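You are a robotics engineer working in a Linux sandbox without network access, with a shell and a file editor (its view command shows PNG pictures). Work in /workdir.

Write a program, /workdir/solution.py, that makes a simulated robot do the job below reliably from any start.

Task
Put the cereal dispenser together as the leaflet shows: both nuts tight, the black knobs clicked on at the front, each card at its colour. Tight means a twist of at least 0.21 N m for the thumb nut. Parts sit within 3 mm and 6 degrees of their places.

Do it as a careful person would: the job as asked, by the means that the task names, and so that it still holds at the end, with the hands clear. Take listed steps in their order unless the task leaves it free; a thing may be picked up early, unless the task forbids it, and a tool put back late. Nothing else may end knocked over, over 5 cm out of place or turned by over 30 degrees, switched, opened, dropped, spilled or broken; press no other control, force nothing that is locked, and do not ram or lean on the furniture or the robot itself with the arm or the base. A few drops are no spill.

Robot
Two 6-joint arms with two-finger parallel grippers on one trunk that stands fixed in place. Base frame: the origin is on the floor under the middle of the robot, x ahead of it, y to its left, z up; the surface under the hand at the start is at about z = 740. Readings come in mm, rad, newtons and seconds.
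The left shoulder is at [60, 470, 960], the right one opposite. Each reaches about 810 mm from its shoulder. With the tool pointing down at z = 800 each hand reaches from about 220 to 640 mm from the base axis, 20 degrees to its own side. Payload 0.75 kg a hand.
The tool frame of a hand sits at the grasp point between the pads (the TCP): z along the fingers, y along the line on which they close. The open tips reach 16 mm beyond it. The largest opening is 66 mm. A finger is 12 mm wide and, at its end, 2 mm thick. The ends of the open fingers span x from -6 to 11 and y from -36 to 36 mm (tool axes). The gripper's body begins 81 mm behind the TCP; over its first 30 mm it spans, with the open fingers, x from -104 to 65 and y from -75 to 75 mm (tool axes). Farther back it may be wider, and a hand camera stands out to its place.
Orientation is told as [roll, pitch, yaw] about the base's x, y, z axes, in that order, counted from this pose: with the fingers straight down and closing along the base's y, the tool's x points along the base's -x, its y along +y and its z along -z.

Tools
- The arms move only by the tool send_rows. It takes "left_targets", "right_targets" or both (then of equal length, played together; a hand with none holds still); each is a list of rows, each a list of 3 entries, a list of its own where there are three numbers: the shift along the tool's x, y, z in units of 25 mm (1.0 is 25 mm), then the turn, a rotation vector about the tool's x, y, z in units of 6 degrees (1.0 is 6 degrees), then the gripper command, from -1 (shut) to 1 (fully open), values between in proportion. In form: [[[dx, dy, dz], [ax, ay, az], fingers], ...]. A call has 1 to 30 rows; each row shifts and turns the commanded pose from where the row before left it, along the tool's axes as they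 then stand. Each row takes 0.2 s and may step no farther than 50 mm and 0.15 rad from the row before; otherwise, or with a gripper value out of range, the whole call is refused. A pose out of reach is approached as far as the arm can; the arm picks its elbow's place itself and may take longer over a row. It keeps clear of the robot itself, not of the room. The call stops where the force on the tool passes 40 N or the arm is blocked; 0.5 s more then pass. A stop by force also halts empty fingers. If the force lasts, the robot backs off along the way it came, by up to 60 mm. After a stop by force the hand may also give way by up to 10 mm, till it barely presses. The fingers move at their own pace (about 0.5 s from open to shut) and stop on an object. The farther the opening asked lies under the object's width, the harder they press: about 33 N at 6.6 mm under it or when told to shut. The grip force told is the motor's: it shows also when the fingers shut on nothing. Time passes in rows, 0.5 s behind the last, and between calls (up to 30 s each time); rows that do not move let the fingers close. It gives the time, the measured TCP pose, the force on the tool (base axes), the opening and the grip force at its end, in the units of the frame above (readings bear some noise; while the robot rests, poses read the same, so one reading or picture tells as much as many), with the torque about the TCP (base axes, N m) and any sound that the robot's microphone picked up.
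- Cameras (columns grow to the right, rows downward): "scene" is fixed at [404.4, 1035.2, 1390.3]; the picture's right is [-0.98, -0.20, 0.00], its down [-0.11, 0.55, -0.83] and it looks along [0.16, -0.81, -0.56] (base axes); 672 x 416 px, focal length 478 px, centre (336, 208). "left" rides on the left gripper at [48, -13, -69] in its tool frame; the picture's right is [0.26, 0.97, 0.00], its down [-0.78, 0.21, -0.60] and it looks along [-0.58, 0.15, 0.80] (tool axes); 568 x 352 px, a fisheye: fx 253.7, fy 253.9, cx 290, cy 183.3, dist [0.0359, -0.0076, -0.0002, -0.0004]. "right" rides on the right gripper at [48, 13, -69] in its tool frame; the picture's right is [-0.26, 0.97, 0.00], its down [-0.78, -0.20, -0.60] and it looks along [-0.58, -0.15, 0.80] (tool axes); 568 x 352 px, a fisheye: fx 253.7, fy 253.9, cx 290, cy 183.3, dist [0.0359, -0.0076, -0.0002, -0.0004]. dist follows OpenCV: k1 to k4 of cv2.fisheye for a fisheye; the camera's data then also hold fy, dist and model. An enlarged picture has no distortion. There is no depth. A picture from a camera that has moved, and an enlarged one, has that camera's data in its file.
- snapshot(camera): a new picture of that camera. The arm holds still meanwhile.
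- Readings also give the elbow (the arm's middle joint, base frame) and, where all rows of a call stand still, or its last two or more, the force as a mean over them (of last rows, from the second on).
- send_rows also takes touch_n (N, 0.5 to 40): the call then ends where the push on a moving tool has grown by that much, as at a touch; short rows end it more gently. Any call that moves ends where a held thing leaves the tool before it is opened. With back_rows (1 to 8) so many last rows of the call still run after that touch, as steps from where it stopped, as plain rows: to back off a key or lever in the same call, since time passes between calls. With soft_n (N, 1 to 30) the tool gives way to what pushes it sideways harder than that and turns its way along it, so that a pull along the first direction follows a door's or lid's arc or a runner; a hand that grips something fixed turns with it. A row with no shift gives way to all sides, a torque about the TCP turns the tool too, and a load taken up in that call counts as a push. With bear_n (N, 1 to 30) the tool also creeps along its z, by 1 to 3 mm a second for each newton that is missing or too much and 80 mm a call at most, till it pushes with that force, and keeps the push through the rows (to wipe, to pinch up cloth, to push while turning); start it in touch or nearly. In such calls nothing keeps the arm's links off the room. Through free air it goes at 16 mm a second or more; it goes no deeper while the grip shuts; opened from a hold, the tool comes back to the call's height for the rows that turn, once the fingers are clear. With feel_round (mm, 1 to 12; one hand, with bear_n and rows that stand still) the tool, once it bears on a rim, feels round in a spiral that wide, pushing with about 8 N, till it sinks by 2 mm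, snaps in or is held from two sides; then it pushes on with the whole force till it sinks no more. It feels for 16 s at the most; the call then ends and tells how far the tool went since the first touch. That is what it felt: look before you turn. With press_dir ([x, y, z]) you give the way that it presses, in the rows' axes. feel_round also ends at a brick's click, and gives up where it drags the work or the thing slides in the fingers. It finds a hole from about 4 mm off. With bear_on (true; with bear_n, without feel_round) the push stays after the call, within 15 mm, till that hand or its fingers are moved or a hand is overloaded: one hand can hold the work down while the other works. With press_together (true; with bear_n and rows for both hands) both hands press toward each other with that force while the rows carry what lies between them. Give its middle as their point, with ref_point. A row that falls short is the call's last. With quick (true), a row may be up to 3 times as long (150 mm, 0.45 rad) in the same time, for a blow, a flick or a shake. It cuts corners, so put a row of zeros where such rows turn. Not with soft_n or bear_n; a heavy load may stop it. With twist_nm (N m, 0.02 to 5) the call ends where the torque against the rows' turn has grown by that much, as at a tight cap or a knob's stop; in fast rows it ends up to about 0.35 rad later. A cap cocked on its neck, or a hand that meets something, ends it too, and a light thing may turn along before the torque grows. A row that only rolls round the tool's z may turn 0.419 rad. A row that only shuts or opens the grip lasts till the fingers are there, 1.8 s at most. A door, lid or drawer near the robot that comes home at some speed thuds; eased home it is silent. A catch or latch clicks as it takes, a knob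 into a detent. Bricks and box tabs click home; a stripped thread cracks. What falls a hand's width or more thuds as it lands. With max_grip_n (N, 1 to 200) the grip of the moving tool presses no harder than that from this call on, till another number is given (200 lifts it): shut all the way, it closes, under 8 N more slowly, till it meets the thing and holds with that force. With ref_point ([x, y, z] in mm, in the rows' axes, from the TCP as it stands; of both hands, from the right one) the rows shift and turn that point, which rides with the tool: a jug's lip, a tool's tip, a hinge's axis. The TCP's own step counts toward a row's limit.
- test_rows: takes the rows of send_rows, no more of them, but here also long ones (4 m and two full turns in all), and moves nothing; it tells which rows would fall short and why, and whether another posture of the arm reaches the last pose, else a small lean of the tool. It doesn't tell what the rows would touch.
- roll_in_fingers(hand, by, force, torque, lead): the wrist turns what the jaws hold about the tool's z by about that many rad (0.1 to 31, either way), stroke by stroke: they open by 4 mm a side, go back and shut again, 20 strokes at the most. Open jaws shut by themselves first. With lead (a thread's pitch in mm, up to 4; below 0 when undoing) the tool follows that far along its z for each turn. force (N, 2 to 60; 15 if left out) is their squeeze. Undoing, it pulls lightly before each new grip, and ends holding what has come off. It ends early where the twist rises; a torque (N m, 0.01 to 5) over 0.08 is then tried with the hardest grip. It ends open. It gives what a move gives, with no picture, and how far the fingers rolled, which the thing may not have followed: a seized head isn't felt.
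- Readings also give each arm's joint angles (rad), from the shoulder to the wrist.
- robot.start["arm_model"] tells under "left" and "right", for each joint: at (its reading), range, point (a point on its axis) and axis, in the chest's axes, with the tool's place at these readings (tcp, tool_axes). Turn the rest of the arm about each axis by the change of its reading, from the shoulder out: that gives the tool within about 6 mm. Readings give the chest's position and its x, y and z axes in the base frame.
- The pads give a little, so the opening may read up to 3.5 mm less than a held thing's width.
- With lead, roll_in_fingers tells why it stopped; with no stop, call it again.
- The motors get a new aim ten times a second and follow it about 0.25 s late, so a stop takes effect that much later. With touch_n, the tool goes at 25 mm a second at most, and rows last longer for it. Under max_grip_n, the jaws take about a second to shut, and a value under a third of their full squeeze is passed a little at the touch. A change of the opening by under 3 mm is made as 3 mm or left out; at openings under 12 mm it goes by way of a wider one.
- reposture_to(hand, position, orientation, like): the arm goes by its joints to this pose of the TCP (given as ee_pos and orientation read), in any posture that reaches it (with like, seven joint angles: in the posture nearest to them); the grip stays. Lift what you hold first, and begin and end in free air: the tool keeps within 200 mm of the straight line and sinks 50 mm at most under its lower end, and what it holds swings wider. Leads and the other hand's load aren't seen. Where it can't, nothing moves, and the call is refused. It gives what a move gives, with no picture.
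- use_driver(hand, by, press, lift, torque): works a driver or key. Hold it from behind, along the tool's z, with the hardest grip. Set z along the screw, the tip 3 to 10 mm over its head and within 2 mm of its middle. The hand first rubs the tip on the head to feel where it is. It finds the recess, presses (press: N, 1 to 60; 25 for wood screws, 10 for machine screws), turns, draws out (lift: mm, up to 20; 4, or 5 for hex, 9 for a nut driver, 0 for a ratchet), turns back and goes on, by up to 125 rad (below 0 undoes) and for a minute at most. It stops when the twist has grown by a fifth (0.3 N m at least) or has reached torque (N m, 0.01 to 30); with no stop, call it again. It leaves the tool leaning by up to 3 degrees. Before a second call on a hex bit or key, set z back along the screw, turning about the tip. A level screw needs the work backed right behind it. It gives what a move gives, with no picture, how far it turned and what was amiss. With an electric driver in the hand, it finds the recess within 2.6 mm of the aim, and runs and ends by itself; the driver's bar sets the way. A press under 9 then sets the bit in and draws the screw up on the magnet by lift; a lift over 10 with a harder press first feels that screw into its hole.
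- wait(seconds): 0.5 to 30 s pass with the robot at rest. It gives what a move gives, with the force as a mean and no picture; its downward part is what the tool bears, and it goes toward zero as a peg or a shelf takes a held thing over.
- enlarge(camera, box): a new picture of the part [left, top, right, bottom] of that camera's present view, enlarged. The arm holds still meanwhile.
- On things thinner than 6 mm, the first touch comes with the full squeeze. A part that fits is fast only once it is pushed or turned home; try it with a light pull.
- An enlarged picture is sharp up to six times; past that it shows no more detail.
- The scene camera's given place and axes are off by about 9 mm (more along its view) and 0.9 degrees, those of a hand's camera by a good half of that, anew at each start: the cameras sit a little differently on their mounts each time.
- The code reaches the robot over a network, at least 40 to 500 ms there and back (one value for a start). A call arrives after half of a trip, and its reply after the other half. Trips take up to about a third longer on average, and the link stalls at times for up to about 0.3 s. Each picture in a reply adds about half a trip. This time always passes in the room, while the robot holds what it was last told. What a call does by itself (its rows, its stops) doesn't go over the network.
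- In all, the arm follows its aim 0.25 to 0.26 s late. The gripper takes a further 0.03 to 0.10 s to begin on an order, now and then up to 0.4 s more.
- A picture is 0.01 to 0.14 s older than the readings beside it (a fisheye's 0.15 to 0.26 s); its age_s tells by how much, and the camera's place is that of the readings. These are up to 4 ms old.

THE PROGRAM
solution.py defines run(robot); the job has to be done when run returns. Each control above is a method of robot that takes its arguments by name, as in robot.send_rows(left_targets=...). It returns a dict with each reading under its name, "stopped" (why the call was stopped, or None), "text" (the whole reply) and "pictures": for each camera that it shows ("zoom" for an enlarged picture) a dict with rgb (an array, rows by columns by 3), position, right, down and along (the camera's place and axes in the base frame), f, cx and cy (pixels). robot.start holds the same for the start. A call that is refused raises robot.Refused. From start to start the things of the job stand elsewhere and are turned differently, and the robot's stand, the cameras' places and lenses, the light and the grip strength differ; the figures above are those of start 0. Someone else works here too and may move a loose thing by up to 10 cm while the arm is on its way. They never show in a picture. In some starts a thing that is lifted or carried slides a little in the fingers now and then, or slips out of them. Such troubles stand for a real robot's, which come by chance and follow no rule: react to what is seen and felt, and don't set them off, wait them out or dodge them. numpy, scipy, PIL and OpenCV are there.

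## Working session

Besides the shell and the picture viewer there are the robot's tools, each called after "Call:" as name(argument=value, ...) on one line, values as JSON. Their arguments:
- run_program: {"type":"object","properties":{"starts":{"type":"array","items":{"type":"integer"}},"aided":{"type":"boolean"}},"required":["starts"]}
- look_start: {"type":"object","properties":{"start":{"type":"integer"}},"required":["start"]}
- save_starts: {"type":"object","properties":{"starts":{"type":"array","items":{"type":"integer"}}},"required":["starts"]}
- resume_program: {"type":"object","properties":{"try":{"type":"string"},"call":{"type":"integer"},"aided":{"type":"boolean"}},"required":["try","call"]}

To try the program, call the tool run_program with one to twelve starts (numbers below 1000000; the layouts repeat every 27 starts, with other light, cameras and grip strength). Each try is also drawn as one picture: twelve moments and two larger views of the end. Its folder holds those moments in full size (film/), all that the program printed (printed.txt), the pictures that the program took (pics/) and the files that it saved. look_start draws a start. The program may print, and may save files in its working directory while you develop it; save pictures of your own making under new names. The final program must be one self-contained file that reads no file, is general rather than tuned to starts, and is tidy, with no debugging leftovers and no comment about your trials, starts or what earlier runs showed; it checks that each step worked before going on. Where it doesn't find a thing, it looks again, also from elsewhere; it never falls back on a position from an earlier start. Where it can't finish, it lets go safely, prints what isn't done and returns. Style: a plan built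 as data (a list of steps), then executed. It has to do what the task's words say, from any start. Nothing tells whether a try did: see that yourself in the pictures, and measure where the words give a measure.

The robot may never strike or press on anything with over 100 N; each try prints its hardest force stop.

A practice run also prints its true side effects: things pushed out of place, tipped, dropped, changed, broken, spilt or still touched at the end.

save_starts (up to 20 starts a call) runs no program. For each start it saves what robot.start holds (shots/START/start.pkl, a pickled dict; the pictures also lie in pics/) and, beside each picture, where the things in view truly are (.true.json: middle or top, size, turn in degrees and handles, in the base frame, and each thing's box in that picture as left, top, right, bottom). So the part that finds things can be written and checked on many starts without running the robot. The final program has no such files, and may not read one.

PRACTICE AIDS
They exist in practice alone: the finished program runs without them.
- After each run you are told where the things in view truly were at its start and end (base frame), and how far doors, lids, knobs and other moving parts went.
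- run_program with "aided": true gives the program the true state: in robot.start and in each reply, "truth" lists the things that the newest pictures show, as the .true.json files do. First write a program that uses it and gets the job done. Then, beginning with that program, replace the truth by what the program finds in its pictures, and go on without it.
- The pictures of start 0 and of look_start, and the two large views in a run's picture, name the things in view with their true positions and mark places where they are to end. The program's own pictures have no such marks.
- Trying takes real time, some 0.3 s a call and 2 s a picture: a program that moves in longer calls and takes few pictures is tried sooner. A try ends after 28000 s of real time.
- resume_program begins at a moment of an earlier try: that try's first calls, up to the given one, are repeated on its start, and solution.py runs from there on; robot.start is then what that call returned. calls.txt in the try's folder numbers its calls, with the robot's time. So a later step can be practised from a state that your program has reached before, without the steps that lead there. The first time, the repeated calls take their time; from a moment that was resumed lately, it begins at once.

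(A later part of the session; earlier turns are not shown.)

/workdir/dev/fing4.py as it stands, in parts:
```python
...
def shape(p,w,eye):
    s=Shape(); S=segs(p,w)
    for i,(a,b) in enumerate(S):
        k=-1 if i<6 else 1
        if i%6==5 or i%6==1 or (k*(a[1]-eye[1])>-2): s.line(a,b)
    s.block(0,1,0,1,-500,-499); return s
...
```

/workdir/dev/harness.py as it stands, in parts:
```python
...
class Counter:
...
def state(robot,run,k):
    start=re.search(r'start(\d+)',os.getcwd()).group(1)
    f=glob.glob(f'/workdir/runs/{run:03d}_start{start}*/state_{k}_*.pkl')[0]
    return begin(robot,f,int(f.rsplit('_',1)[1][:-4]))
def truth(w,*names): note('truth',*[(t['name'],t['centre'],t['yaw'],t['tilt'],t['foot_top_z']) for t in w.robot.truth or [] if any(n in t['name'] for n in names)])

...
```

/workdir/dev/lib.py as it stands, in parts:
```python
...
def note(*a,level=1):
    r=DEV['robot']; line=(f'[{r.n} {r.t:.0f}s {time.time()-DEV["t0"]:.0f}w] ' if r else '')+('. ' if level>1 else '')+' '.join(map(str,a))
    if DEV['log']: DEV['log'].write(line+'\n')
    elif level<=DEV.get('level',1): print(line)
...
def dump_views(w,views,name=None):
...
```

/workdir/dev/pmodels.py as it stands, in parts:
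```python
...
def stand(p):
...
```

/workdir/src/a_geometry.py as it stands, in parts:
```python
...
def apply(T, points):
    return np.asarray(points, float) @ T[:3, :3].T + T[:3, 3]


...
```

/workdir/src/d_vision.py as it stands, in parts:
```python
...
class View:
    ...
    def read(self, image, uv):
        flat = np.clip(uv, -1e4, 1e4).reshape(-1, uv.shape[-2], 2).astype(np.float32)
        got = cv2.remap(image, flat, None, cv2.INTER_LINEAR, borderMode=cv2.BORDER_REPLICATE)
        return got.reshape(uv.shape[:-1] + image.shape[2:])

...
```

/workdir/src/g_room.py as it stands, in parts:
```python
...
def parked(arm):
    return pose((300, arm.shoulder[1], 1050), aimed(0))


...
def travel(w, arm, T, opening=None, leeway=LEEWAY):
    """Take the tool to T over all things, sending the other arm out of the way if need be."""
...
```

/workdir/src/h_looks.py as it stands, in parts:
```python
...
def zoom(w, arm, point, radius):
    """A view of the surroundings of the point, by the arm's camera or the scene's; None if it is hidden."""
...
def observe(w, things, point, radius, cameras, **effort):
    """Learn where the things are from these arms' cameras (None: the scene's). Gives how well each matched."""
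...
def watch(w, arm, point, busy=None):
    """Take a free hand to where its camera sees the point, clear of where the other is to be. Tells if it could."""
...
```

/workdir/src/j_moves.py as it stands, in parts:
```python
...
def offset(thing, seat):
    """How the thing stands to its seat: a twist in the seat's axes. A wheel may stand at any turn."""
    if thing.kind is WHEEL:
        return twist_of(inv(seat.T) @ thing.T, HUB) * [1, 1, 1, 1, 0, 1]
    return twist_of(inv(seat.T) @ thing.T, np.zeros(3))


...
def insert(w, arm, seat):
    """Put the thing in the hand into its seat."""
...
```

```bash
cd /workdir; for s in 87 92; do a=$(grep -E "STEP 2 " runs/049_start$s/log.txt | sed -E 's/^\[([0-9]+).*/\1/'); b=$(grep -E "STEP 3 " runs/049_start$s/log.txt | sed -E 's/^\[([0-9]+).*/\1/'); W=110 dev/sl 049_start$s $a $b | tail -22; echo; done; grep -h FINAL runs/044*/log.txt runs/037*/log.txt | grep -oE "pan\[[^ ]*" | tr '\n' ' '; cat runs/049_start87/printed.txt; ls runs/049_start87 | grep -v -E "^(v|case|state)"
```

```text
[169 323s] dragged to [430.73 -9.86] -86.6 hand said [419.26 -9.92] -94.5
[169 323s] bri[457,365,0,-165] sta[431,-10,0,-87] lid[562,271,0,69] chu[308,233,0,1] pan[287,-106,0,90] lid[57
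[169 323s] STEP 2 crumb pan in its recess
[169 323s] ways pan 20 (0.7, 'left', 20, ([451., -9.])) None
[179 338s] gripped pan left tilt 20 miss 1.6 width 55.0 of 55 33.0
[182 340s] in hand pan [-1.2 0.4 0. 0.3 0.2 0.1] [0.6]
[187 350s] in hand pan [-1. 0.3 -0.4 0.3 0.2 -0.1] [0.58 0.54]
[187 350s] check fit pan [1.13 1.02 24.04 0.21 0.14 -0.18]
[190 353s] in hand pan [-0.7 0.4 -0.6 0.6 0.3 -0.2] [0.59 0.54]
[190 353s] check fit pan [0.19 1.12 11.83 0.35 -0.13 0.07]
[196 361s] poised [0. 0.] 1.2 [-0.51 -0.46 12.45 -0.27 -0.22 0.24]
[197 362s] lowered [0.57 1.75 3.22 0.02 -0.65 0.23] [3.9 -2.1 3.9]
[198 364s] sink -3.0 [-0.57 1.42 2.49 0.41 0.26 0.2 ] [2.8 0.7 13.4]
[199 365s] sink -3.0 [-0.4 0.87 0.68 0.22 0.24 0.13] [-0.3 3.6 11.6]
[200 366s] sink -3.0 [-0.42 0.76 0.57 0.13 0.29 0.11] [8.8 -3.9 12. ]
[201 368s] sink -3.0 [-0.44 0.73 0.56 0.21 0.35 0.18] [4.8 -2.2 14.1]
[203 368s] in hand pan [-0.4 0.3 -0.8 0.5 -0.1 0.3] [0.71 0.55]
[203 368s] check fit pan [0.06 0.87 0.7 -0.1 0.69 -0.25]
[208 371s] placed pan [-0.2 1.65 1.66 -0.18 0.3 0.04] 0.55
[208 371s] STEP 3 telling the cards' colours

[223 386s] dragged to [422.97 -5.83] -89.2 hand said [429.47 -2.22] -91.9
[223 386s] bri[445,-571,0,0] sta[423,-6,0,-89] lid[600,255,0,45] lid[693,-585,0,53] chu[323,-474,0,75] chu[420
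[223 386s] STEP 2 crumb pan in its recess
[223 386s] ways pan 15 (0.9, 'right', 10, ([443., -6.])) None
[235 402s] gripped pan right tilt 10 miss 0.6 width 55.0 of 55 29.7
[237 403s] in hand pan [1.7 0.3 -1.5 0.6 0.2 -0. ] [0.62]
[243 420s] in hand pan [0.6 0.3 -1.4 -0.1 0.4 -0. ] [0.61 0.62]
[243 420s] check fit pan [0.74 2.29 19.5 1.7 0.17 0.88]
[246 422s] in hand pan [0.9 0.3 -1.6 -0.3 0.6 0.4] [0.65 0.58]
[246 422s] check fit pan [-2.05 0.59 9.71 0.35 0.72 0.08]
[252 430s] poised [0. 0.] 0.5 [0.99 -0.51 11.03 0.15 -0.03 0.02]
[253 431s] lowered [-1.38 0.83 3.08 0.59 0.59 -0.09] [-14. -15.5 2.6]
[254 433s] sink -3.0 [-0.04 0.17 1.28 0. -0.38 -0.02] [17.7 18.7 -2.3]
[255 434s] sink -3.0 [-0.01 -0.83 1.28 -0.1 -0.33 -0.37] [-22. -26.5 8.3]
[256 435s] sink -3.0 [0.07 -0.96 1.22 -0.07 -0.19 -0.38] [-9.6 -12.5 11.8]
[258 435s] in hand pan [1.3 0.4 -1.6 0.6 0.5 0.3] [0.71 0.58]
[258 435s] check fit pan [-0.53 -0.5 1.18 -0.86 -0.29 -0.34]
[263 439s] placed pan [0.65 0.12 1.55 -0.12 -0.49 0.09] 0.63
[263 439s] STEP 3 telling the cards' colours

pan[-1,21,16]0/0 pan[1,19,16]0/0 pan[0,20,16]-1/0 pan[-1,21,16]0/0 pan[0,21,16]0/0 pan[0,20,16]0/0 pan[1,21,16]-1/0 pan[0,21,16]0/0 pan[-1,21,16]1/0 pan[1,19,16]0/0 pan[1,20,16]0/0 pan[0,20,16]0/0 pan[1,19,16]0/0 pan[0,20,16]0/0 pan[0,21,16]0/0 pan[-2,21,16]0/0 pan[0,20,16]0/0 pan[-1,21,16]0/0 pan[1,19,16]0/0 pan[1,19,16]-1/0 pan[1,21,16]0/0 pan[1,21,16]1/0 pan[1,20,16]0/0 pan[-1,20,16]1/0 A thumb nut is tight with 0.32 N m.
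A thumb nut is tight with 0.34 N m.
calls.txt
film
film.png
log.txt
moves.pkl
pics
printed.txt
solution.py
```

View /workdir/runs/049_start87/film.png

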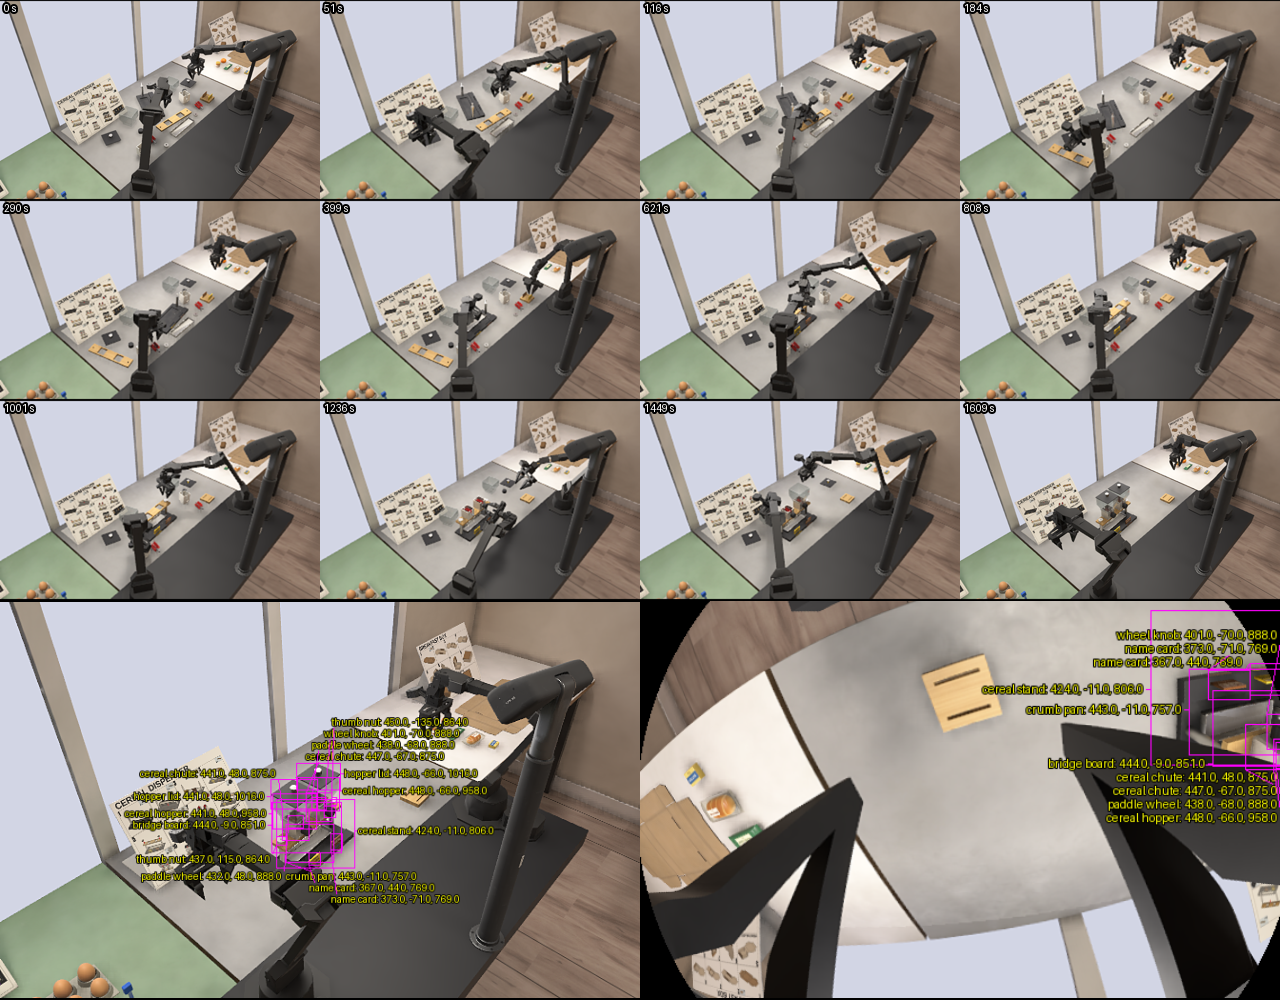

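```bash
cd /workdir; grep -h "placed pan" runs/049*/log.txt | sed -E 's/ +/ /g' | cut -c1-90; ls runs/049_start92 | grep -E "state_(2|3|6)_"; cat > solution.py <<'EOF'
import sys
sys.path.insert(0,'/workdir/dev')
from harness import *
def run(robot):
    w=state(robot,49,2)
    pan=w.of(PAN)[0]; stand=w.of(STAND)[0]
    w.robot.snapshot(camera='scene'); w.robot.snapshot(camera='right')
    note([t for t in w.robot.truth if 'pan' in t['name'] or 'stand' in t['name']])
    for k,arm in ((1,w.right),(-1,w.left)):
        p=apply(stand.T,(k*95,AXIS,14))
        watch(w,arm,p)
        observe(w,[stand,pan],pan.middle,120,[arm])
        note(offset(pan,pan.seat)*F)
        dump_views(w,[zoom(w,arm,p,30)],'end')
        travel(w,arm,parked(arm))
    dump_views(w,[zoom(w,None,apply(stand.T,(k*95,AXIS,14)),30) for k in (-1,1)],'end')
    truth(w,'pan')
EOF
```

```text
[263 546s 625w] placed pan [-0.39 0.01 0.58 -0.41 -0.16 0.11] 0.5
[329 616s 721w] placed pan [-0.05 -0.34 0.3 0.06 -0.32 0.12] 0.55
[330 594s 678w] placed pan [-0.19 0.62 0.18 -0.53 -0.04 0.23] 0.58
[208 371s 456w] placed pan [-0.2 1.65 1.66 -0.18 0.3 0.04] 0.55
[216 392s 444w] placed pan [ 1.84 1.13 0.29 -0.18 0.26 -0.06] 0.58
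[242 399s 497w] placed pan [ 0.39 0.75 0.54 -0.06 0.01 -0.39] 0.6
[261 459s 539w] placed pan [-0.94 -1.63 0.43 0.01 0.05 0.39] 0.58
[286 532s 603w] placed pan [-0.44 0.51 0.13 -0.24 -0.04 -0.36] 0.62
[263 439s 541w] placed pan [ 0.65 0.12 1.55 -0.12 -0.49 0.09] 0.63
[157 265s 355w] placed pan [-0.52 -0.32 0.46 0.1 -0.07 -0.16] 0.56
[319 524s 624w] placed pan [-0.81 1.35 0.93 -0.22 -0.47 -0.04] 0.58
[207 352s 449w] placed pan [-1.93 0.4 0.4 -0.11 -0.35 -0.17] 0.59
state_2_263.pkl
state_3_271.pkl
state_6_379.pkl
```

Call:
resume_program(try="049_start92", call=263, aided=true)

```text
start 92: the program ran to its end; ended at 458 s after 12 calls; force stops 0; side effects: none; picture: runs/050_start92/film.png
truly, at the start (base frame, mm): cereal stand middle [644.0, -172.0, 806.0], turned -22.0 degrees; crumb pan middle [314.0, -181.0, 749.0], turned -88.0 degrees; bridge board middle [424.0, -150.0, 746.0], turned -90.0 degrees; cereal chute middle [473.0, 48.0, 782.0], turned -99.0 degrees; paddle wheel middle [371.0, 85.0, 760.0], turned -60.0 degrees; cereal hopper middle [603.0, 99.0, 789.0], turned -18.0 degrees; hopper lid middle [600.0, 255.0, 756.0], turned 135.0 degrees; cereal chute middle [320.0, -474.0, 782.0], turned 74.0 degrees; paddle wheel middle [344.0, -391.0, 760.0], turned -92.0 degrees; cereal hopper middle [628.0, -422.0, 789.0], turned -62.0 degrees; hopper lid middle [691.0, -586.0, 756.0], turned -127.0 degrees; name card middle [457.0, -441.0, 766.0], turned -93.0 degrees; name card middle [505.0, -444.0, 766.0], turned -93.0 degrees; thumb nut middle [301.0, -31.0, 747.0], turned -9.0 degrees; wheel knob middle [487.0, 148.0, 751.0], turned -85.0 degrees; thumb nut middle [317.0, -325.0, 747.0], turned -117.0 degrees
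truly, at the end (base frame, mm): cereal stand middle [422.0, -6.0, 806.0], turned -89.0 degrees; crumb pan middle [442.0, -4.0, 757.0], turned -89.0 degrees; bridge board middle [442.0, -572.0, 746.0], turned 180.0 degrees; cereal chute middle [420.0, 255.0, 782.0], turned -120.0 degrees; paddle wheel middle [290.0, 232.0, 760.0], turned -150.0 degrees; cereal hopper middle [603.0, 99.0, 789.0], turned -18.0 degrees; hopper lid middle [600.0, 255.0, 756.0], turned 135.0 degrees; cereal chute middle [320.0, -474.0, 782.0], turned 74.0 degrees; paddle wheel middle [344.0, -391.0, 760.0], turned -92.0 degrees; cereal hopper middle [628.0, -422.0, 789.0], turned -62.0 degrees; hopper lid middle [691.0, -586.0, 756.0], turned -127.0 degrees; name card middle [457.0, -441.0, 766.0], turned -93.0 degrees; name card middle [505.0, -444.0, 766.0], turned -93.0 degrees; thumb nut middle [301.0, -31.0, 747.0], turned -9.0 degrees; wheel knob middle [494.0, 338.0, 751.0], turned -53.0 degrees; thumb nut middle [317.0, -325.0, 747.0], turned -117.0 degrees
```

```bash
cd /workdir; cut -c1-700 runs/050_start92/log.txt; ls runs/050_start92/pics | tail -30; python3 - <<'EOF'
import glob,cv2,numpy as np
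fs=sorted(glob.glob('/workdir/runs/050_start92/v*_end.jpg')); print(fs)
ims=[cv2.imread(f) for f in fs]; ims=[cv2.resize(i,(int(i.shape[1]*400/i.shape[0]),400)) for i in ims]
print([i.shape for i in ims])
ims=[i[:,:np.nonzero(i.max((0,2))>20)[0].max()] for i in ims]
cv2.imwrite('/tmp/a.jpg',np.hstack(ims))
EOF
```

```text
[265 0s 356w] [{'name': 'cereal stand', 'centre': [422.0, -6.0, 806.0], 'size': [286.0, 130.0, 133.0], 'yaw': -89.0, 'tilt': 0, 'foot_top_z': [740.0, 873.0]}, {'name': 'crumb pan', 'centre': [442.0, -4.0, 757.0], 'size': [200.0, 56.0, 18.0], 'yaw': -89.0, 'tilt': 1, 'foot_top_z': [747.0, 768.0]}]
[267 444s 360w] . see stand all 0.63 0.59 [ 0.1  0.5  1.4  0.2 -0.1 -0. ] rightZ 0.71 0.69/452 [ 0.2  0.5  1.2  0.1 -0.1  0. ]
[267 444s 360w] . see pan all 0.69 0.69 [ 0.8 -0.2 -0.   0.4  0.4 -0.1] rightZ 0.69 0.69/428 [ 0.6 -0.2 -0.   0.4  0.3 -0.1]
[267 444s 360w] [ 0.13 -0.56  0.77  0.23 -0.65 -0.03]
[271 452s 367w] . see stand all 0.66 0.64 [-0.5  0.4 -0.2 -0.  -0.  -0.1] leftZ 0.72 0.68/435 [-0.4  0.3 -0.4  0.   0.  -0.1]
[271 452s 367w] . see pan all 0.66 0.61 [-0.2 -0.1  0.3  0.  -0.5  0.5] leftZ 0.65 0.60/425 [-0.2 -0.2  0.3  0.  -0.3  0.3]
[271 452s 367w] [-0.08 -0.4   0.92  0.02 -0.66  0.16]
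[275 458s 372w] truth ('crumb pan', [442.0, -4.0, 757.0], -89.0, 1, [747.0, 768.0])
300_zoom.json
300_zoom.png
301_scene.json
301_scene.png
302_right.json
302_right.png
304_zoom.json
304_zoom.png
305_zoom.json
305_zoom.png
308_zoom.json
308_zoom.png
309_zoom.json
309_zoom.png
311_zoom.json
311_zoom.png
312_zoom.json
312_zoom.png
['/workdir/runs/050_start92/v0268_end.jpg', '/workdir/runs/050_start92/v0272_end.jpg', '/workdir/runs/050_start92/v0275_end.jpg']
[(400, 1200, 3), (400, 1200, 3), (400, 1938, 3)]
```

View /tmp/a.jpg

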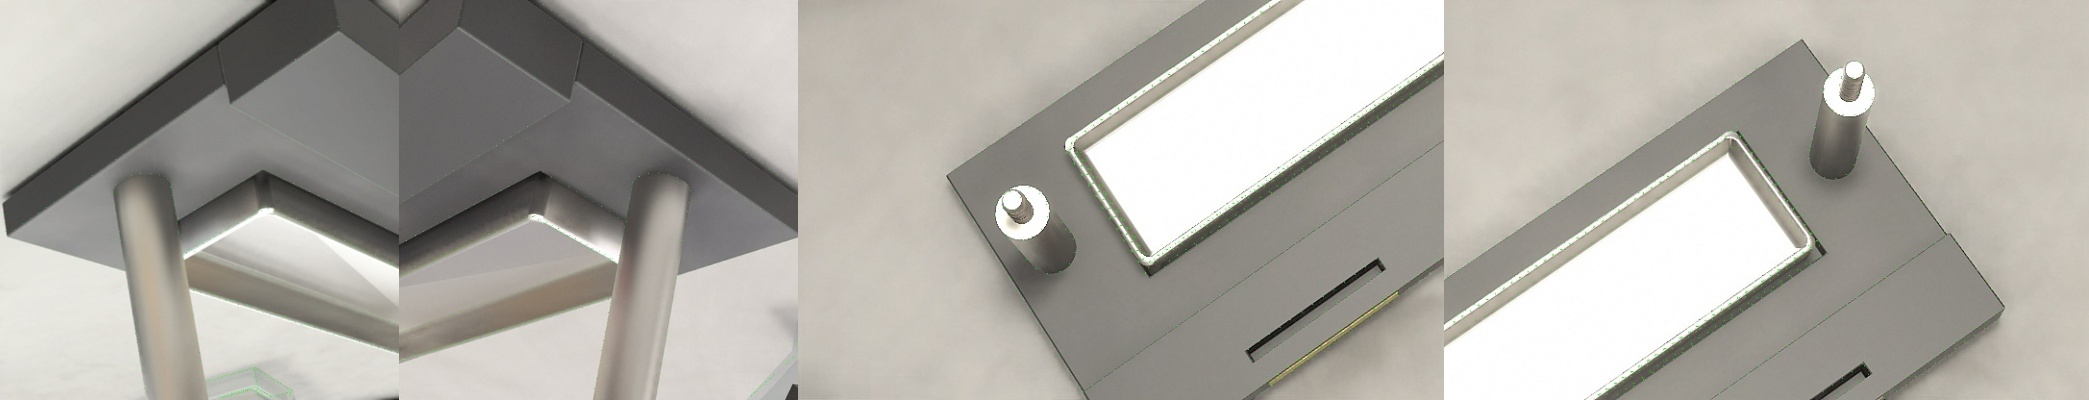

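```bash
cd /workdir; cat dev/build.py; python3 dev/build.py; python3 - <<'EOF'
import ast,re,collections
s=open('/workdir/solution.py').read(); t=ast.parse(s)
words=collections.Counter(n.id for n in ast.walk(t) if isinstance(n,ast.Name) and isinstance(n.ctx,ast.Load))+collections.Counter(n.attr for n in ast.walk(t) if isinstance(n,ast.Attribute) and isinstance(n.ctx,ast.Load))
for n in ast.walk(t):
    if isinstance(n,(ast.FunctionDef,ast.ClassDef)) and not words[n.name] and not n.name.startswith('__'): print('unused def',n.name)
    if isinstance(n,ast.Attribute) and isinstance(n.ctx,ast.Store) and not words[n.attr]: print('unused attr',n.attr,n.lineno)
    if isinstance(n,(ast.Import,ast.ImportFrom)):
        for a in n.names:
            if not words[(a.asname or a.name).split('.')[0]]: print('unused import',a.name)
for n in t.body:
    if isinstance(n,ast.Assign):
        for x in ast.walk(n):
            if isinstance(x,ast.Name) and isinstance(x.ctx,ast.Store) and not words[x.id]: print('unused const',x.id)
for f in ast.walk(t):
    if isinstance(f,ast.FunctionDef):
        loads={n.id for n in ast.walk(f) if isinstance(n,ast.Name) and isinstance(n.ctx,ast.Load)}
        st={n.id for n in ast.walk(f) if isinstance(n,ast.Name) and isinstance(n.ctx,ast.Store)}|{a.arg for a in f.args.args}
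        u=[x for x in st-loads if x not in('_','self')]
        if u: print('unused local',f.name,u)
print(len(s.split('\n')),max(map(len,s.split('\n'))),sum(len(l)>130 for l in s.split('\n')))
print(re.findall(r'.*(?:note\(|dump_|keep_case|dbg|truth|open\(|pickle|trial|\bruns?\b|start \d).*',s))
EOF
sed -n 1,22p solution.py
```

```text
import glob,re,ast,sys
HEAD='''"""Put the cereal dispenser together with two arms.

The parts are found by fitting their edges to the pictures. The same fits calibrate the arms and the
cameras, in one Kalman filter. The stand is drawn to where both hands reach it, and then the steps of
the leaflet follow, as listed in PLAN at the end of this file.
"""

'''
parts=[''.join(l for l in open(f) if not l.rstrip().endswith('#dbg')).strip('\n') for f in sorted(glob.glob('/workdir/src/[a-z]_*.py'))]
s=HEAD+'\n\n\n'.join(parts)+'\n'
ast.parse(s); assert not re.search(r'\bnote\(|DEV\b|dump_views|keep_case|#dbg',s)
open(sys.argv[1] if sys.argv[1:] else '/workdir/solution.py','w').write(s); print(s.count('\n'),'lines')
3111 lines
unused def run
unused attr squeeze 914
unused attr force 915
unused local steady ['found']
unused local approach ['miss', 'width']
unused local poise ['miss']
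unused local __init__ ['bits']
3112 145 6
['            trials = rng.normal(size=(12 * starts, 6)) * scale * rng.uniform(0.4, 1.3, (12 * starts, 1))', '            steps = np.vstack([steps, trials[np.argsort(-worth(trials, wide))[:starts >> stage]]])', 'def run(robot):']
"""Put the cereal dispenser together with two arms.

The parts are found by fitting their edges to the pictures. The same fits calibrate the arms and the
cameras, in one Kalman filter. The stand is drawn to where both hands reach it, and then the steps of
the leaflet follow, as listed in PLAN at the end of this file.
"""

import contextlib
import functools
import itertools
import math
from dataclasses import dataclass, replace

import cv2
import numpy as np
from scipy.spatial import ConvexHull
from scipy.spatial.transform import Rotation

cv2.setNumThreads(1)

# ------------------------------------------------------------------------------------------------
# Geometry. Lengths are in mm, angles in rad, poses are 4 x 4 matrices.
```

```bash
cd /workdir; sed -n 60,317p src/e_arm.py; sed -n 120,132p src/a_geometry.py; awk 'length>130' solution.py
```

```text
def link_shapes():
    column, upper, fore = Shape(), Shape(), Shape()
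    column.block(-75, 75, -75, 75, -130, 45)
    upper.block(-35, 35, -55, 55, 0, 330)
    upper.block(-35, 95, -55, 55, 265, 335)
    fore.block(-32, 32, -50, 50, -30, 200)
    fore.block(-30, 30, -42, 42, 200, 325)
    return column, upper, fore


LINKS = link_shapes()


class Frame:
    """A pose that is given in its parent's frame, and that pictures correct."""
    size = 6

    def __init__(self):
        self.parent, self.local = None, np.eye(4)

    @property
    def T(self):
        return self.local if self.parent is None else self.parent.T @ self.local

    def slopes(self, pivot):
        return carry(self.T, pivot)

    def nudge(self, by):
        self.local = self.local @ motion(by, np.zeros(3))


class Arm(Frame):
    size = len(ARM_DOUBT)
    snaps = 0       # how many have been heard in its moves

    def __init__(self, robot, side):
        super().__init__()
        self.robot, self.side = robot, side
        self.sign = 1 if side == "right" else -1
        self.shoulder = np.array([60.0, -470.0 * self.sign, 960.0])
        self.errors = np.zeros(self.size)
        self.nudge(0.0)
        self.camera, self.held, self.lost = Frame(), None, False
        self.read(robot.start)
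        self.opening, self.looked_from = min(WIDE, self.width), self.q
        self.command, self.aim, self.goal = self.reading, self.q, self.q
        self.way, self.edges = np.zeros(6), np.zeros((2, 6))

    @property
    def T(self):
        return self.tool(self.q)

    def nudge(self, by):
        self.errors = self.errors + by
        self.zeros = self.errors[:6] + self.errors[18:]
        self.base, self.tip = motion(self.errors[6:12], self.shoulder), motion(self.errors[12:18], np.zeros(3))

    def read(self, reply):
        roll, pitch, yaw = reply[f"{self.side}_orientation"]
        self.reading = pose(reply[f"{self.side}_ee_pos"], rz(yaw) @ ry(pitch) @ rx(roll) @ DOWN)
        coarse = np.delete(np.array(reply[f"{self.side}_joint angles"], float), 2)
        T, points, axes = self.links(coarse)
        J = np.cross(axes, T[:3, 3] - np.array(points))
        self.q = coarse + J @ np.linalg.solve(J.T @ J + 170 ** 2 * np.eye(3), (self.reading - T)[:3, 3])
        self.width = reply[f"{self.side}_gripper_width"]
        self.squeeze = reply[f"{self.side}_grasp_force"]
        self.force = np.array(reply[f"{self.side}_ft_force"])
        self.torque = np.array(reply[f"{self.side}_torque"])
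        self.snaps += any(sound in str(reply.get("heard")) for sound in ("snap", "click"))
        self.reply = reply  #dbg
        return reply

    def lose_aim(self):
        """After a stop, the robot goes on from about where the tool is."""
        self.way, self.edges, self.lost = np.zeros(6), np.zeros((2, 6)), True
        self.aim, self.goal, self.command = self.q, self.q, self.reading

    def links(self, q):
        """The frames at the shoulder, elbow, wrist and tool, and the six axes, without errors."""
        turn = rz(self.sign * q[0])
        elbow = self.shoulder + turn @ ry(q[1]) @ UPPER_ARM
        fore = turn @ ry(q[1] + q[2])
        wrist = elbow + fore[:, 2] * FOREARM
        rolled = fore @ rz(self.sign * q[3])
        R = rolled @ ry(q[4]) @ rz(self.sign * q[5])
        axes = [self.sign * UP, turn[:, 1], turn[:, 1], self.sign * fore[:, 2], rolled[:, 1], self.sign * R[:, 2]]
        return pose(wrist + R[:, 2] * WRIST, R), [self.shoulder, self.shoulder, elbow, wrist, wrist, wrist], axes

    def tool(self, q):
        """Where the tool truly is at these joint readings."""
        return self.base @ self.links(q + self.zeros)[0] @ self.tip

    def bodies(self, q, width):
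        """The solids of the jaws, the palm and the links, as (shape, pose)."""
        q = q + self.zeros
        T, points, _ = self.links(q)
        turn = rz(self.sign * q[0])
        poses = pose(points[0], turn), pose(points[0], turn @ ry(q[1])), pose(points[2], turn @ ry(q[1] + q[2]))
        T = self.base @ T @ self.tip
        return [(jaws_shape(2 * round(width / 2)), T), (palm_shape(self.sign), T), *zip(LINKS, poses)]

    def slopes(self, pivot):
        """How the tool moves about the pivot with each of the errors; the first six are the joints."""
        T, points, axes = self.links(self.q + self.zeros)
        joints = np.vstack([np.cross(axes, pivot - np.array(points)).T, np.array(axes).T])
        return np.hstack([joints, carry(pose(self.shoulder), pivot), carry(T, pivot), joints])

    def solve(self, T, spare=0.0):
        """The joint readings at which the tool truly is at T, or None."""
        T = inv(self.base) @ T @ inv(self.tip)
        x, y, z = T[:3, 3] - T[:3, 2] * WRIST - self.shoulder
        upper, crook = norm(UPPER_ARM), math.atan2(UPPER_ARM[0], UPPER_ARM[2])
        c = (x * x + y * y + z * z - upper ** 2 - FOREARM ** 2) / (2 * upper * FOREARM)
        if abs(c) >= 1:
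            return None
        bend, turn = math.acos(c), math.atan2(y, x)
        lean = math.atan2(math.hypot(x, y), z) - math.atan2(FOREARM * math.sin(bend), upper + FOREARM * c)
        M = (rz(turn) @ ry(lean + bend)).T @ T[:3, :3]
        q = np.array([self.sign * turn, lean - crook, bend + crook, self.sign * math.atan2(M[1, 2], M[0, 2]),
                      math.acos(min(1, max(-1, M[2, 2]))), self.sign * math.atan2(M[2, 1], -M[2, 0])])
        q -= self.zeros
        return q if np.all(q >= LOWEST + spare) and np.all(q <= HIGHEST - spare) else None

    def line(self, q, T, step=12.0):
        """Joint readings along the straight line from the tool's pose at q to T, or None."""
        start = self.tool(q)
        length, turn = apart(start, T)
        count = max(1, math.ceil(max(length, 120 * turn) / step))
        path = [q] + [self.solve(blend(start, T, k / count)) for k in range(1, count + 1)]
        if any(p is None for p in path) or np.abs(np.diff(path, axis=0)).max() > 0.6:
            return None
        return path[1:]

    def lead(self, q, way):
        """How far each joint's command has to lead it while it moves that way."""
        out = norm((self.links(q)[1][3] - self.shoulder)[:2])
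        band = np.array([0.003, 0.004 + 3.4e-5 * out, 0.009, 0.004, 0.005, 0.003])
        learnt = np.where(way > 0, self.edges[1], np.where(way < 0, self.edges[0], self.edges.mean(0)))
        return np.array([0, -5.3e-5 * out, -0.004, 0, 0, 0]) + way * band + learnt

    def rows(self, aims, opening):
        """Rows that take the commanded pose through these joint aims."""
        rows = []
        for aim in aims:
            start, end = self.command, self.links(aim)[0]
            length, turn = apart(start, end)
            count = max(1, math.ceil(max(length / 49, turn / 0.148)))
            for k in range(1, count + 1):
                T = blend(start, end, k / count)
                D = inv(self.command) @ T
                rows.append([list(D[:3, 3] / 25), list(rotvec(D[:3, :3]) / (6 * DEG)), opening / 33 - 1])
                self.command = T
        self.aim, self.opening = aims[-1], opening
        return rows

    def send(self, rows, **options):
        for first in range(0, len(rows), 30):
            reply = self.read(self.robot.send_rows(**{f"{self.side}_targets": rows[first:first + 30]}, **options))
            stopped = reply["stopped"] or ("out of reach" in reply["text"] and "a row fell short")
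            if stopped:
                self.lose_aim()
                return stopped
        return None

    def paced(self, path, speed):
        """The path in rows of 0.2 s at this speed (mm/s), with a gentle start and end."""
        fine = np.vstack([np.linspace(a, b, 2 + int(np.abs(b - a).max() / 0.05))[1:] for a, b in zip(path, path[1:])])
        fine = np.vstack([path[:1], fine])
        poses = [self.links(q)[0] for q in fine]
        steps = [max(length, 330 * turn) + 1e-9 for length, turn in map(apart, poses, poses[1:])]
        along = np.r_[0, np.cumsum(np.maximum(steps, 220 * np.abs(np.diff(fine, axis=0)).max(1)))]
        marks, left, step = [], along[-1], min(3.0, speed / 5)
        while left > 0:
            marks.append(left)
            left -= min(step, max(12.0, left / 2))
            step = min(2.2 * step, speed / 5)
        return [np.array([np.interp(m, along, joint) for joint in fine.T]) for m in marks[::-1]]

    def follow(self, path, speed=220.0, opening=None, learn=True, start=None, **options):
        """Move through these joint readings. Tells why the robot stopped short, or None."""
        start = last = self.q if start is None else start
        self.goal, aims = path[-1], []
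        for q in self.paced(np.array([start, *path]), speed):
            moves = np.abs(q - last) > 0.0009
            self.way = np.where(moves, np.sign(q - last), self.way)
            last = np.where(moves, q, last)
            aims.append(q + self.lead(q, self.way))
        stopped = self.send(self.rows(aims + aims[-1:] * 2, self.opening if opening is None else opening), **options)
        if learn and not stopped:
            miss = np.clip(path[-1] - self.q, -0.02, 0.02)
            far = np.abs(self.q - start).max() > 0.12
            for row, way in enumerate((-1, 1)):
                self.edges[row] += miss * np.where(self.way == way, 0.5, 0.45 if far else 0.2)
        return stopped

    def settle(self, T, tolerance=1.0, point=(0, 0, 16), tries=5):
        """Correct the last move till the point (tool axes) is where it would be with the tool at T."""
        q = self.solve(T)
        for left in range(tries, -1, -1):
            now = self.T
            miss = apply(now, point) - apply(T, point)
            miss = max(norm(miss[:2]), abs(miss[2]) / 2.5, 60 * apart(now, T)[1])
            if miss < tolerance or not left or q is None or self.follow([q], 60):
                return miss

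    def jog(self, steps, learn=True):
        """Turn some joints by these steps in one row, while friction holds the others."""
        self.goal, self.way = self.q + steps, np.sign(steps)
        stopped = self.send(self.rows([self.goal + self.lead(self.goal, self.way)] * 3, self.opening))
        if learn and not stopped:
            self.edges += np.clip(self.goal - self.q, -0.01, 0.01) * np.where(self.way == [[1], [-1]], 0.15, 0.35)
        return stopped

    def lower(self, by, learn=False):
        """Lower the hand by its shoulder joint alone, which keeps it on a known arc."""
        return self.jog(np.eye(6)[1] * by / norm((self.T[:3, 3] - self.shoulder)[:2]), learn)

    def poise(self, T, point, radius, tolerance=0.45, tries=6):
        """Trim the joints till lowering by a few mm would take the point (tool axes) to where it is at T."""
        weights = np.array([1, 1, 1, 30, 30, radius])
        choices = [np.array(c) for c in itertools.product((0, 1), (1,), *[(0, 1)] * 4)]
        for left in range(tries, -1, -1):
            pivot = apply(self.T, point)
            J, miss = weights[:, None] * self.slopes(pivot)[:, :6], weights * twist_of(T @ inv(self.T), pivot)
            options = [np.linalg.lstsq(J * c, miss, rcond=1e-9)[0] * c for c in choices]
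            misses = norm(options @ J.T - miss, axis=1)
            steps = options[np.argmin(np.hypot(misses, 0.4 * norm(choices * SCATTER * norm(J[:2], axis=0), axis=1)))]
            steps = options[0] if misses[0] < tolerance or not left else steps
            height = -steps[1] * J[2, 1]
            steps[1] = 0 if 2 < height < 8 else (height - 4.5) / -J[2, 1]
            note("poise", round(misses[0], 2), round(height, 1), (1000 * steps).round(), level=2)  #dbg
            if not left or not steps.any() or self.jog(steps):
                return misses[0]

    def roll(self, by, step, **options):
        """Turn the tool about its own z, in rows of at most this step."""
        count = math.ceil(abs(by) / step + 1e-6)
        self.command, self.aim = self.command @ pose(R=rz(by)), self.aim + [0, 0, 0, 0, 0, self.sign * by]
        return self.send([[[0, 0, 0], [0, 0, by / count / (6 * DEG)], self.opening / 33 - 1]] * count, **options)

    def grip(self, opening, **options):
        self.send(self.rows([self.aim], opening), **options)
        return self.width

    def rest(self, seconds=0.5):
        return self.read(self.robot.wait(seconds=seconds))

    def restate(self):
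        """Tell the robot anew where the hand, free in the air, is to be, so that the command is known."""
        self.lose_aim()
        self.aim = self.q + self.lead(self.q, self.way)
        self.command = self.links(self.aim)[0]
        angles = list(Rotation.from_matrix(self.command[:3, :3] @ DOWN).as_euler("xyz"))
        self.read(self.robot.reposture_to(hand=self.side, position=list(self.command[:3, 3]), orientation=angles,
                                          like=list(np.insert(self.q, 2, 0.0))))
        self.lost = False


def spots(count, spacing=0.6):
    """Points that spread evenly and ever farther round the origin."""
    return [spacing * math.sqrt(k) * np.array([math.cos(2.4 * k), math.sin(2.4 * k)]) for k in range(count)]


def gap(a, b):
    """How far two convex polygons are apart, at least; negative if they overlap."""
    sides = np.vstack([a - np.roll(a, 1, 0), b - np.roll(b, 1, 0)])
    normals = sides[:, ::-1] * [1, -1] / norm(sides, axis=1, keepdims=True)
    p, q = a @ normals.T, b @ normals.T
    return float(np.maximum(p.min(0) - q.max(0), q.min(0) - p.max(0)).max())
WATCHING = [(190, 60, 130), (190, 140, 140), (170, 230, 150), (170, 300, 170), (150, 300, 230), (120, 380, 200), (180, 380, 120), (60, 400, 260)]
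    """The ways of resting near the point that match these close views, as (kind, pose); first the one that explains most edges."""
             + np.maximum(0, 230 + thing.kind.shape.radius - places[:, 1]) / 25 + 4.0 * np.bitwise_count(places[:, 4].astype(int)))
        group = next((group for count in (1, 2) for group in itertools.combinations(near, count) if can_take(w, thing, group)), ())
        (thing for thing in w.of(kind) if thing.done and (kind.count == 1 or apply(inv(stand.T), thing.middle)[0] * side > 0)), None)
        colours = [w.recall(view).colour(apply(thing.T, spot), thing.body, w.bodies([thing])) for thing, spot in zip(things, points)]
```

```bash
cd /workdir; sed -n 1,14p src/c_parts.py; sed -n 150,235p src/c_parts.py; grep -n "#" src/b_shapes.py src/c_parts.py | grep -v "# ---"
```

```text
# ------------------------------------------------------------------------------------------------
# The kit. Each part's frame lies under its middle as it rests on the table; -y is its front.
# ------------------------------------------------------------------------------------------------

STATION, POST, AXIS = 58.0, 125.2, 20.0     # the stand's two stations and posts, and their y
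POST_TOP, STUD_TOP, SLOT = 105.0, 132.8, -54.0
BRIDGE_TOP = POST_TOP + 12
CHUTE_FOOT = BRIDGE_TOP - 24
THREAD, PITCH = 7.5, 1.25       # how far over the bridge a nut meets its thread, and what a turn takes it down
PADDLES = 9.35      # the y of the paddles' middle on their wheel
SOCKET = 14.5       # how far a knob slips onto its shaft before it has to be pressed
FORWARD, HUB = np.array([0.0, 1.0, 0.0]), np.array([0.0, 0.0, 20.0])       # a wheel's axis, and a point on it


    s = Shape(clear=True)
    for half, z, outline in ((48, 98, True), (45, 98, True), (32.4, 0, True), (26.3, 10, True), (29.3, 10, False)):
        s.loop(rect(half, half, z), outline)
    s.sides(rect(47.2, 47.2, 45), rect(47.2, 47.2, 98))
    s.sides(rect(29.2, 29.2, 11.3), rect(47.2, 47.2, 45))
    s.sides(rect(31.6, 31.6, 0), rect(31.6, 31.6, 11.3))
    s.frame(48, 48, [(0, 45, 0, 45)], 45, 98)
    s.solid(rect(32.4, 32.4, 0), rect(32.4, 32.4, 12), rect(48, 48, 45))
    return s


def lid_shape():
    s = Shape()
    s.loop(rect(50, 50, 10.9), True)
    s.loop(rect(50, 50, 7.7))
    s.loop(rect(43.5, 43.5, 0))
    s.block(-50, 50, -50, 50, 7.7, 10.9)
    s.block(-43.5, 43.5, -43.5, 43.5, 0, 7.7)
    for r, low, high in ((7.9, 10.9, 18.7), (11.8, 18.7, 31.6)):
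        s.rod((0, 0, low), (0, 0, high), r)
        s.ring((0, 0, low), r)
    s.ring((0, 0, 31.6), 11.8, outline=True)
    return s


def leaflet_shape():
    s = Shape()
    low, high = np.array([(-210.4, 0, 2), (210.4, 0, 2)]), np.array([(-210.4, 157, 253), (210.4, 157, 253)])
    s.loop(np.vstack([low, high[::-1]]))
    s.outline += [tuple(low), tuple(high)]
    steps = [low + (high - low) * k / 6 for k in range(7)]
    for a, b in zip(steps, steps[1:]):
        s.solid(a, b, a * [1, 1, 0], b * [1, 1, 0])
    return s


@dataclass(eq=False)
class Kind:
    name: str
    shape: Shape
    period: float       # the turn about its upright after which it looks the same; 0 if it is round
    count: int
    plain: float = 1.0  # how plainly its edges show
    after: object = None        # of a toppled thing: its kind when it is turned one step toward upright,
    step: np.ndarray = None     # and that kind's frame in this one's

    def toppled(self, R, period=2 * math.pi):
        """The kind of the same thing as it rests after falling over by R."""
        low, high = self.shape.moved(pose(R=R)).bounds
        step = pose(-np.r_[(low + high)[:2] / 2, low[2]], R)
        return replace(self, shape=self.shape.moved(step), period=period, after=self, step=step)

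    def variants(self, T):
        """The poses that the thing can't be told apart in."""
        turns = round(2 * math.pi / self.period) if self.period else 1
        return [T @ pose(R=rz(k * self.period)) for k in range(turns)]

    def footprint(self, T):
        (x0, y0, _), (x1, y1, _) = self.shape.bounds
        corners = circle((0, 0, 0), x1, n=8) if not self.period else [(x0, y0, 0), (x1, y0, 0), (x1, y1, 0), (x0, y1, 0)]
        return apply(T, corners)[:, :2]


STAND = Kind("stand", stand_shape(), 2 * math.pi, 1)
BRIDGE = Kind("bridge", bridge_shape(), math.pi, 1)
PAN = Kind("pan", pan_shape(), math.pi, 1)
FULL_RACK = Kind("rack", full_rack_shape(), math.pi, 1)
RACK = Kind("rack", box_shape(40, 42, 16), math.pi, 1)
CARD = Kind("card", box_shape(27.9, 1.85, 42), 2 * math.pi, 2)
NUT = Kind("nut", nut_shape(), 0, 2)
CHUTE = Kind("chute", chute_shape(), math.pi, 2)
WHEEL = Kind("wheel", wheel_shape(), 2 * math.pi, 2)
KNOB = Kind("knob", knob_shape(), 0, 2)
HOPPER = Kind("hopper", hopper_shape(), math.pi / 2, 2, 0.65)
LID = Kind("lid", lid_shape(), math.pi / 2, 2)
LEAFLET = Kind("leaflet", leaflet_shape(), 2 * math.pi, 1)
BUILT = Kind("dispenser", box_shape(141, 40, 200), math.pi, 1)
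KIT = STAND, BRIDGE, PAN, LID, CHUTE, FULL_RACK, WHEEL, HOPPER, KNOB, NUT
NUT_ON_RIM, KNOB_ON_RIM = (kind.toppled(rx(90 * DEG)) for kind in (NUT, KNOB))
TOPPLED = (NUT_ON_RIM, KNOB_ON_RIM, NUT_ON_RIM.toppled(rx(90 * DEG), 0), KNOB_ON_RIM.toppled(rx(90 * DEG), 0),
           CHUTE.toppled(rx(90 * DEG)), CHUTE.toppled(rx(90 * DEG) @ rz(90 * DEG)), HOPPER.toppled(rx(71.5 * DEG)))


def postures(kind):
    """The kinds of one thing in all ways that it may come to rest."""
    return [other for other in (*KIT, *TOPPLED) if other.name == kind.name and kind is not RACK] or [kind]
src/b_shapes.py:2:# Shapes: the edges that a camera sees, and convex solids for hiding and for clearance.
src/b_shapes.py:21:        self.outline = []       # the level edges that it is searched by
src/b_shapes.py:22:        self.marks = []         # the edges that tell which way round it stands
src/c_parts.py:2:# The kit. Each part's frame lies under its middle as it rests on the table; -y is its front.
src/c_parts.py:5:STATION, POST, AXIS = 58.0, 125.2, 20.0     # the stand's two stations and posts, and their y
src/c_parts.py:9:THREAD, PITCH = 7.5, 1.25       # how far over the bridge a nut meets its thread, and what a turn takes it down
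src/c_parts.py:10:PADDLES = 9.35      # the y of the paddles' middle on their wheel
src/c_parts.py:11:SOCKET = 14.5       # how far a knob slips onto its shaft before it has to be pressed
src/c_parts.py:12:FORWARD, HUB = np.array([0.0, 1.0, 0.0]), np.array([0.0, 0.0, 20.0])       # a wheel's axis, and a point on it
src/c_parts.py:41:    for outline in (True, False):       # the rim's inner edge counts twice: the outer one shows only against the dark
src/c_parts.py:190:    period: float       # the turn about its upright after which it looks the same; 0 if it is round
src/c_parts.py:192:    plain: float = 1.0  # how plainly its edges show
src/c_parts.py:193:    after: object = None        # of a toppled thing: its kind when it is turned one step toward upright,
src/c_parts.py:194:    step: np.ndarray = None     # and that kind's frame in this one's
```

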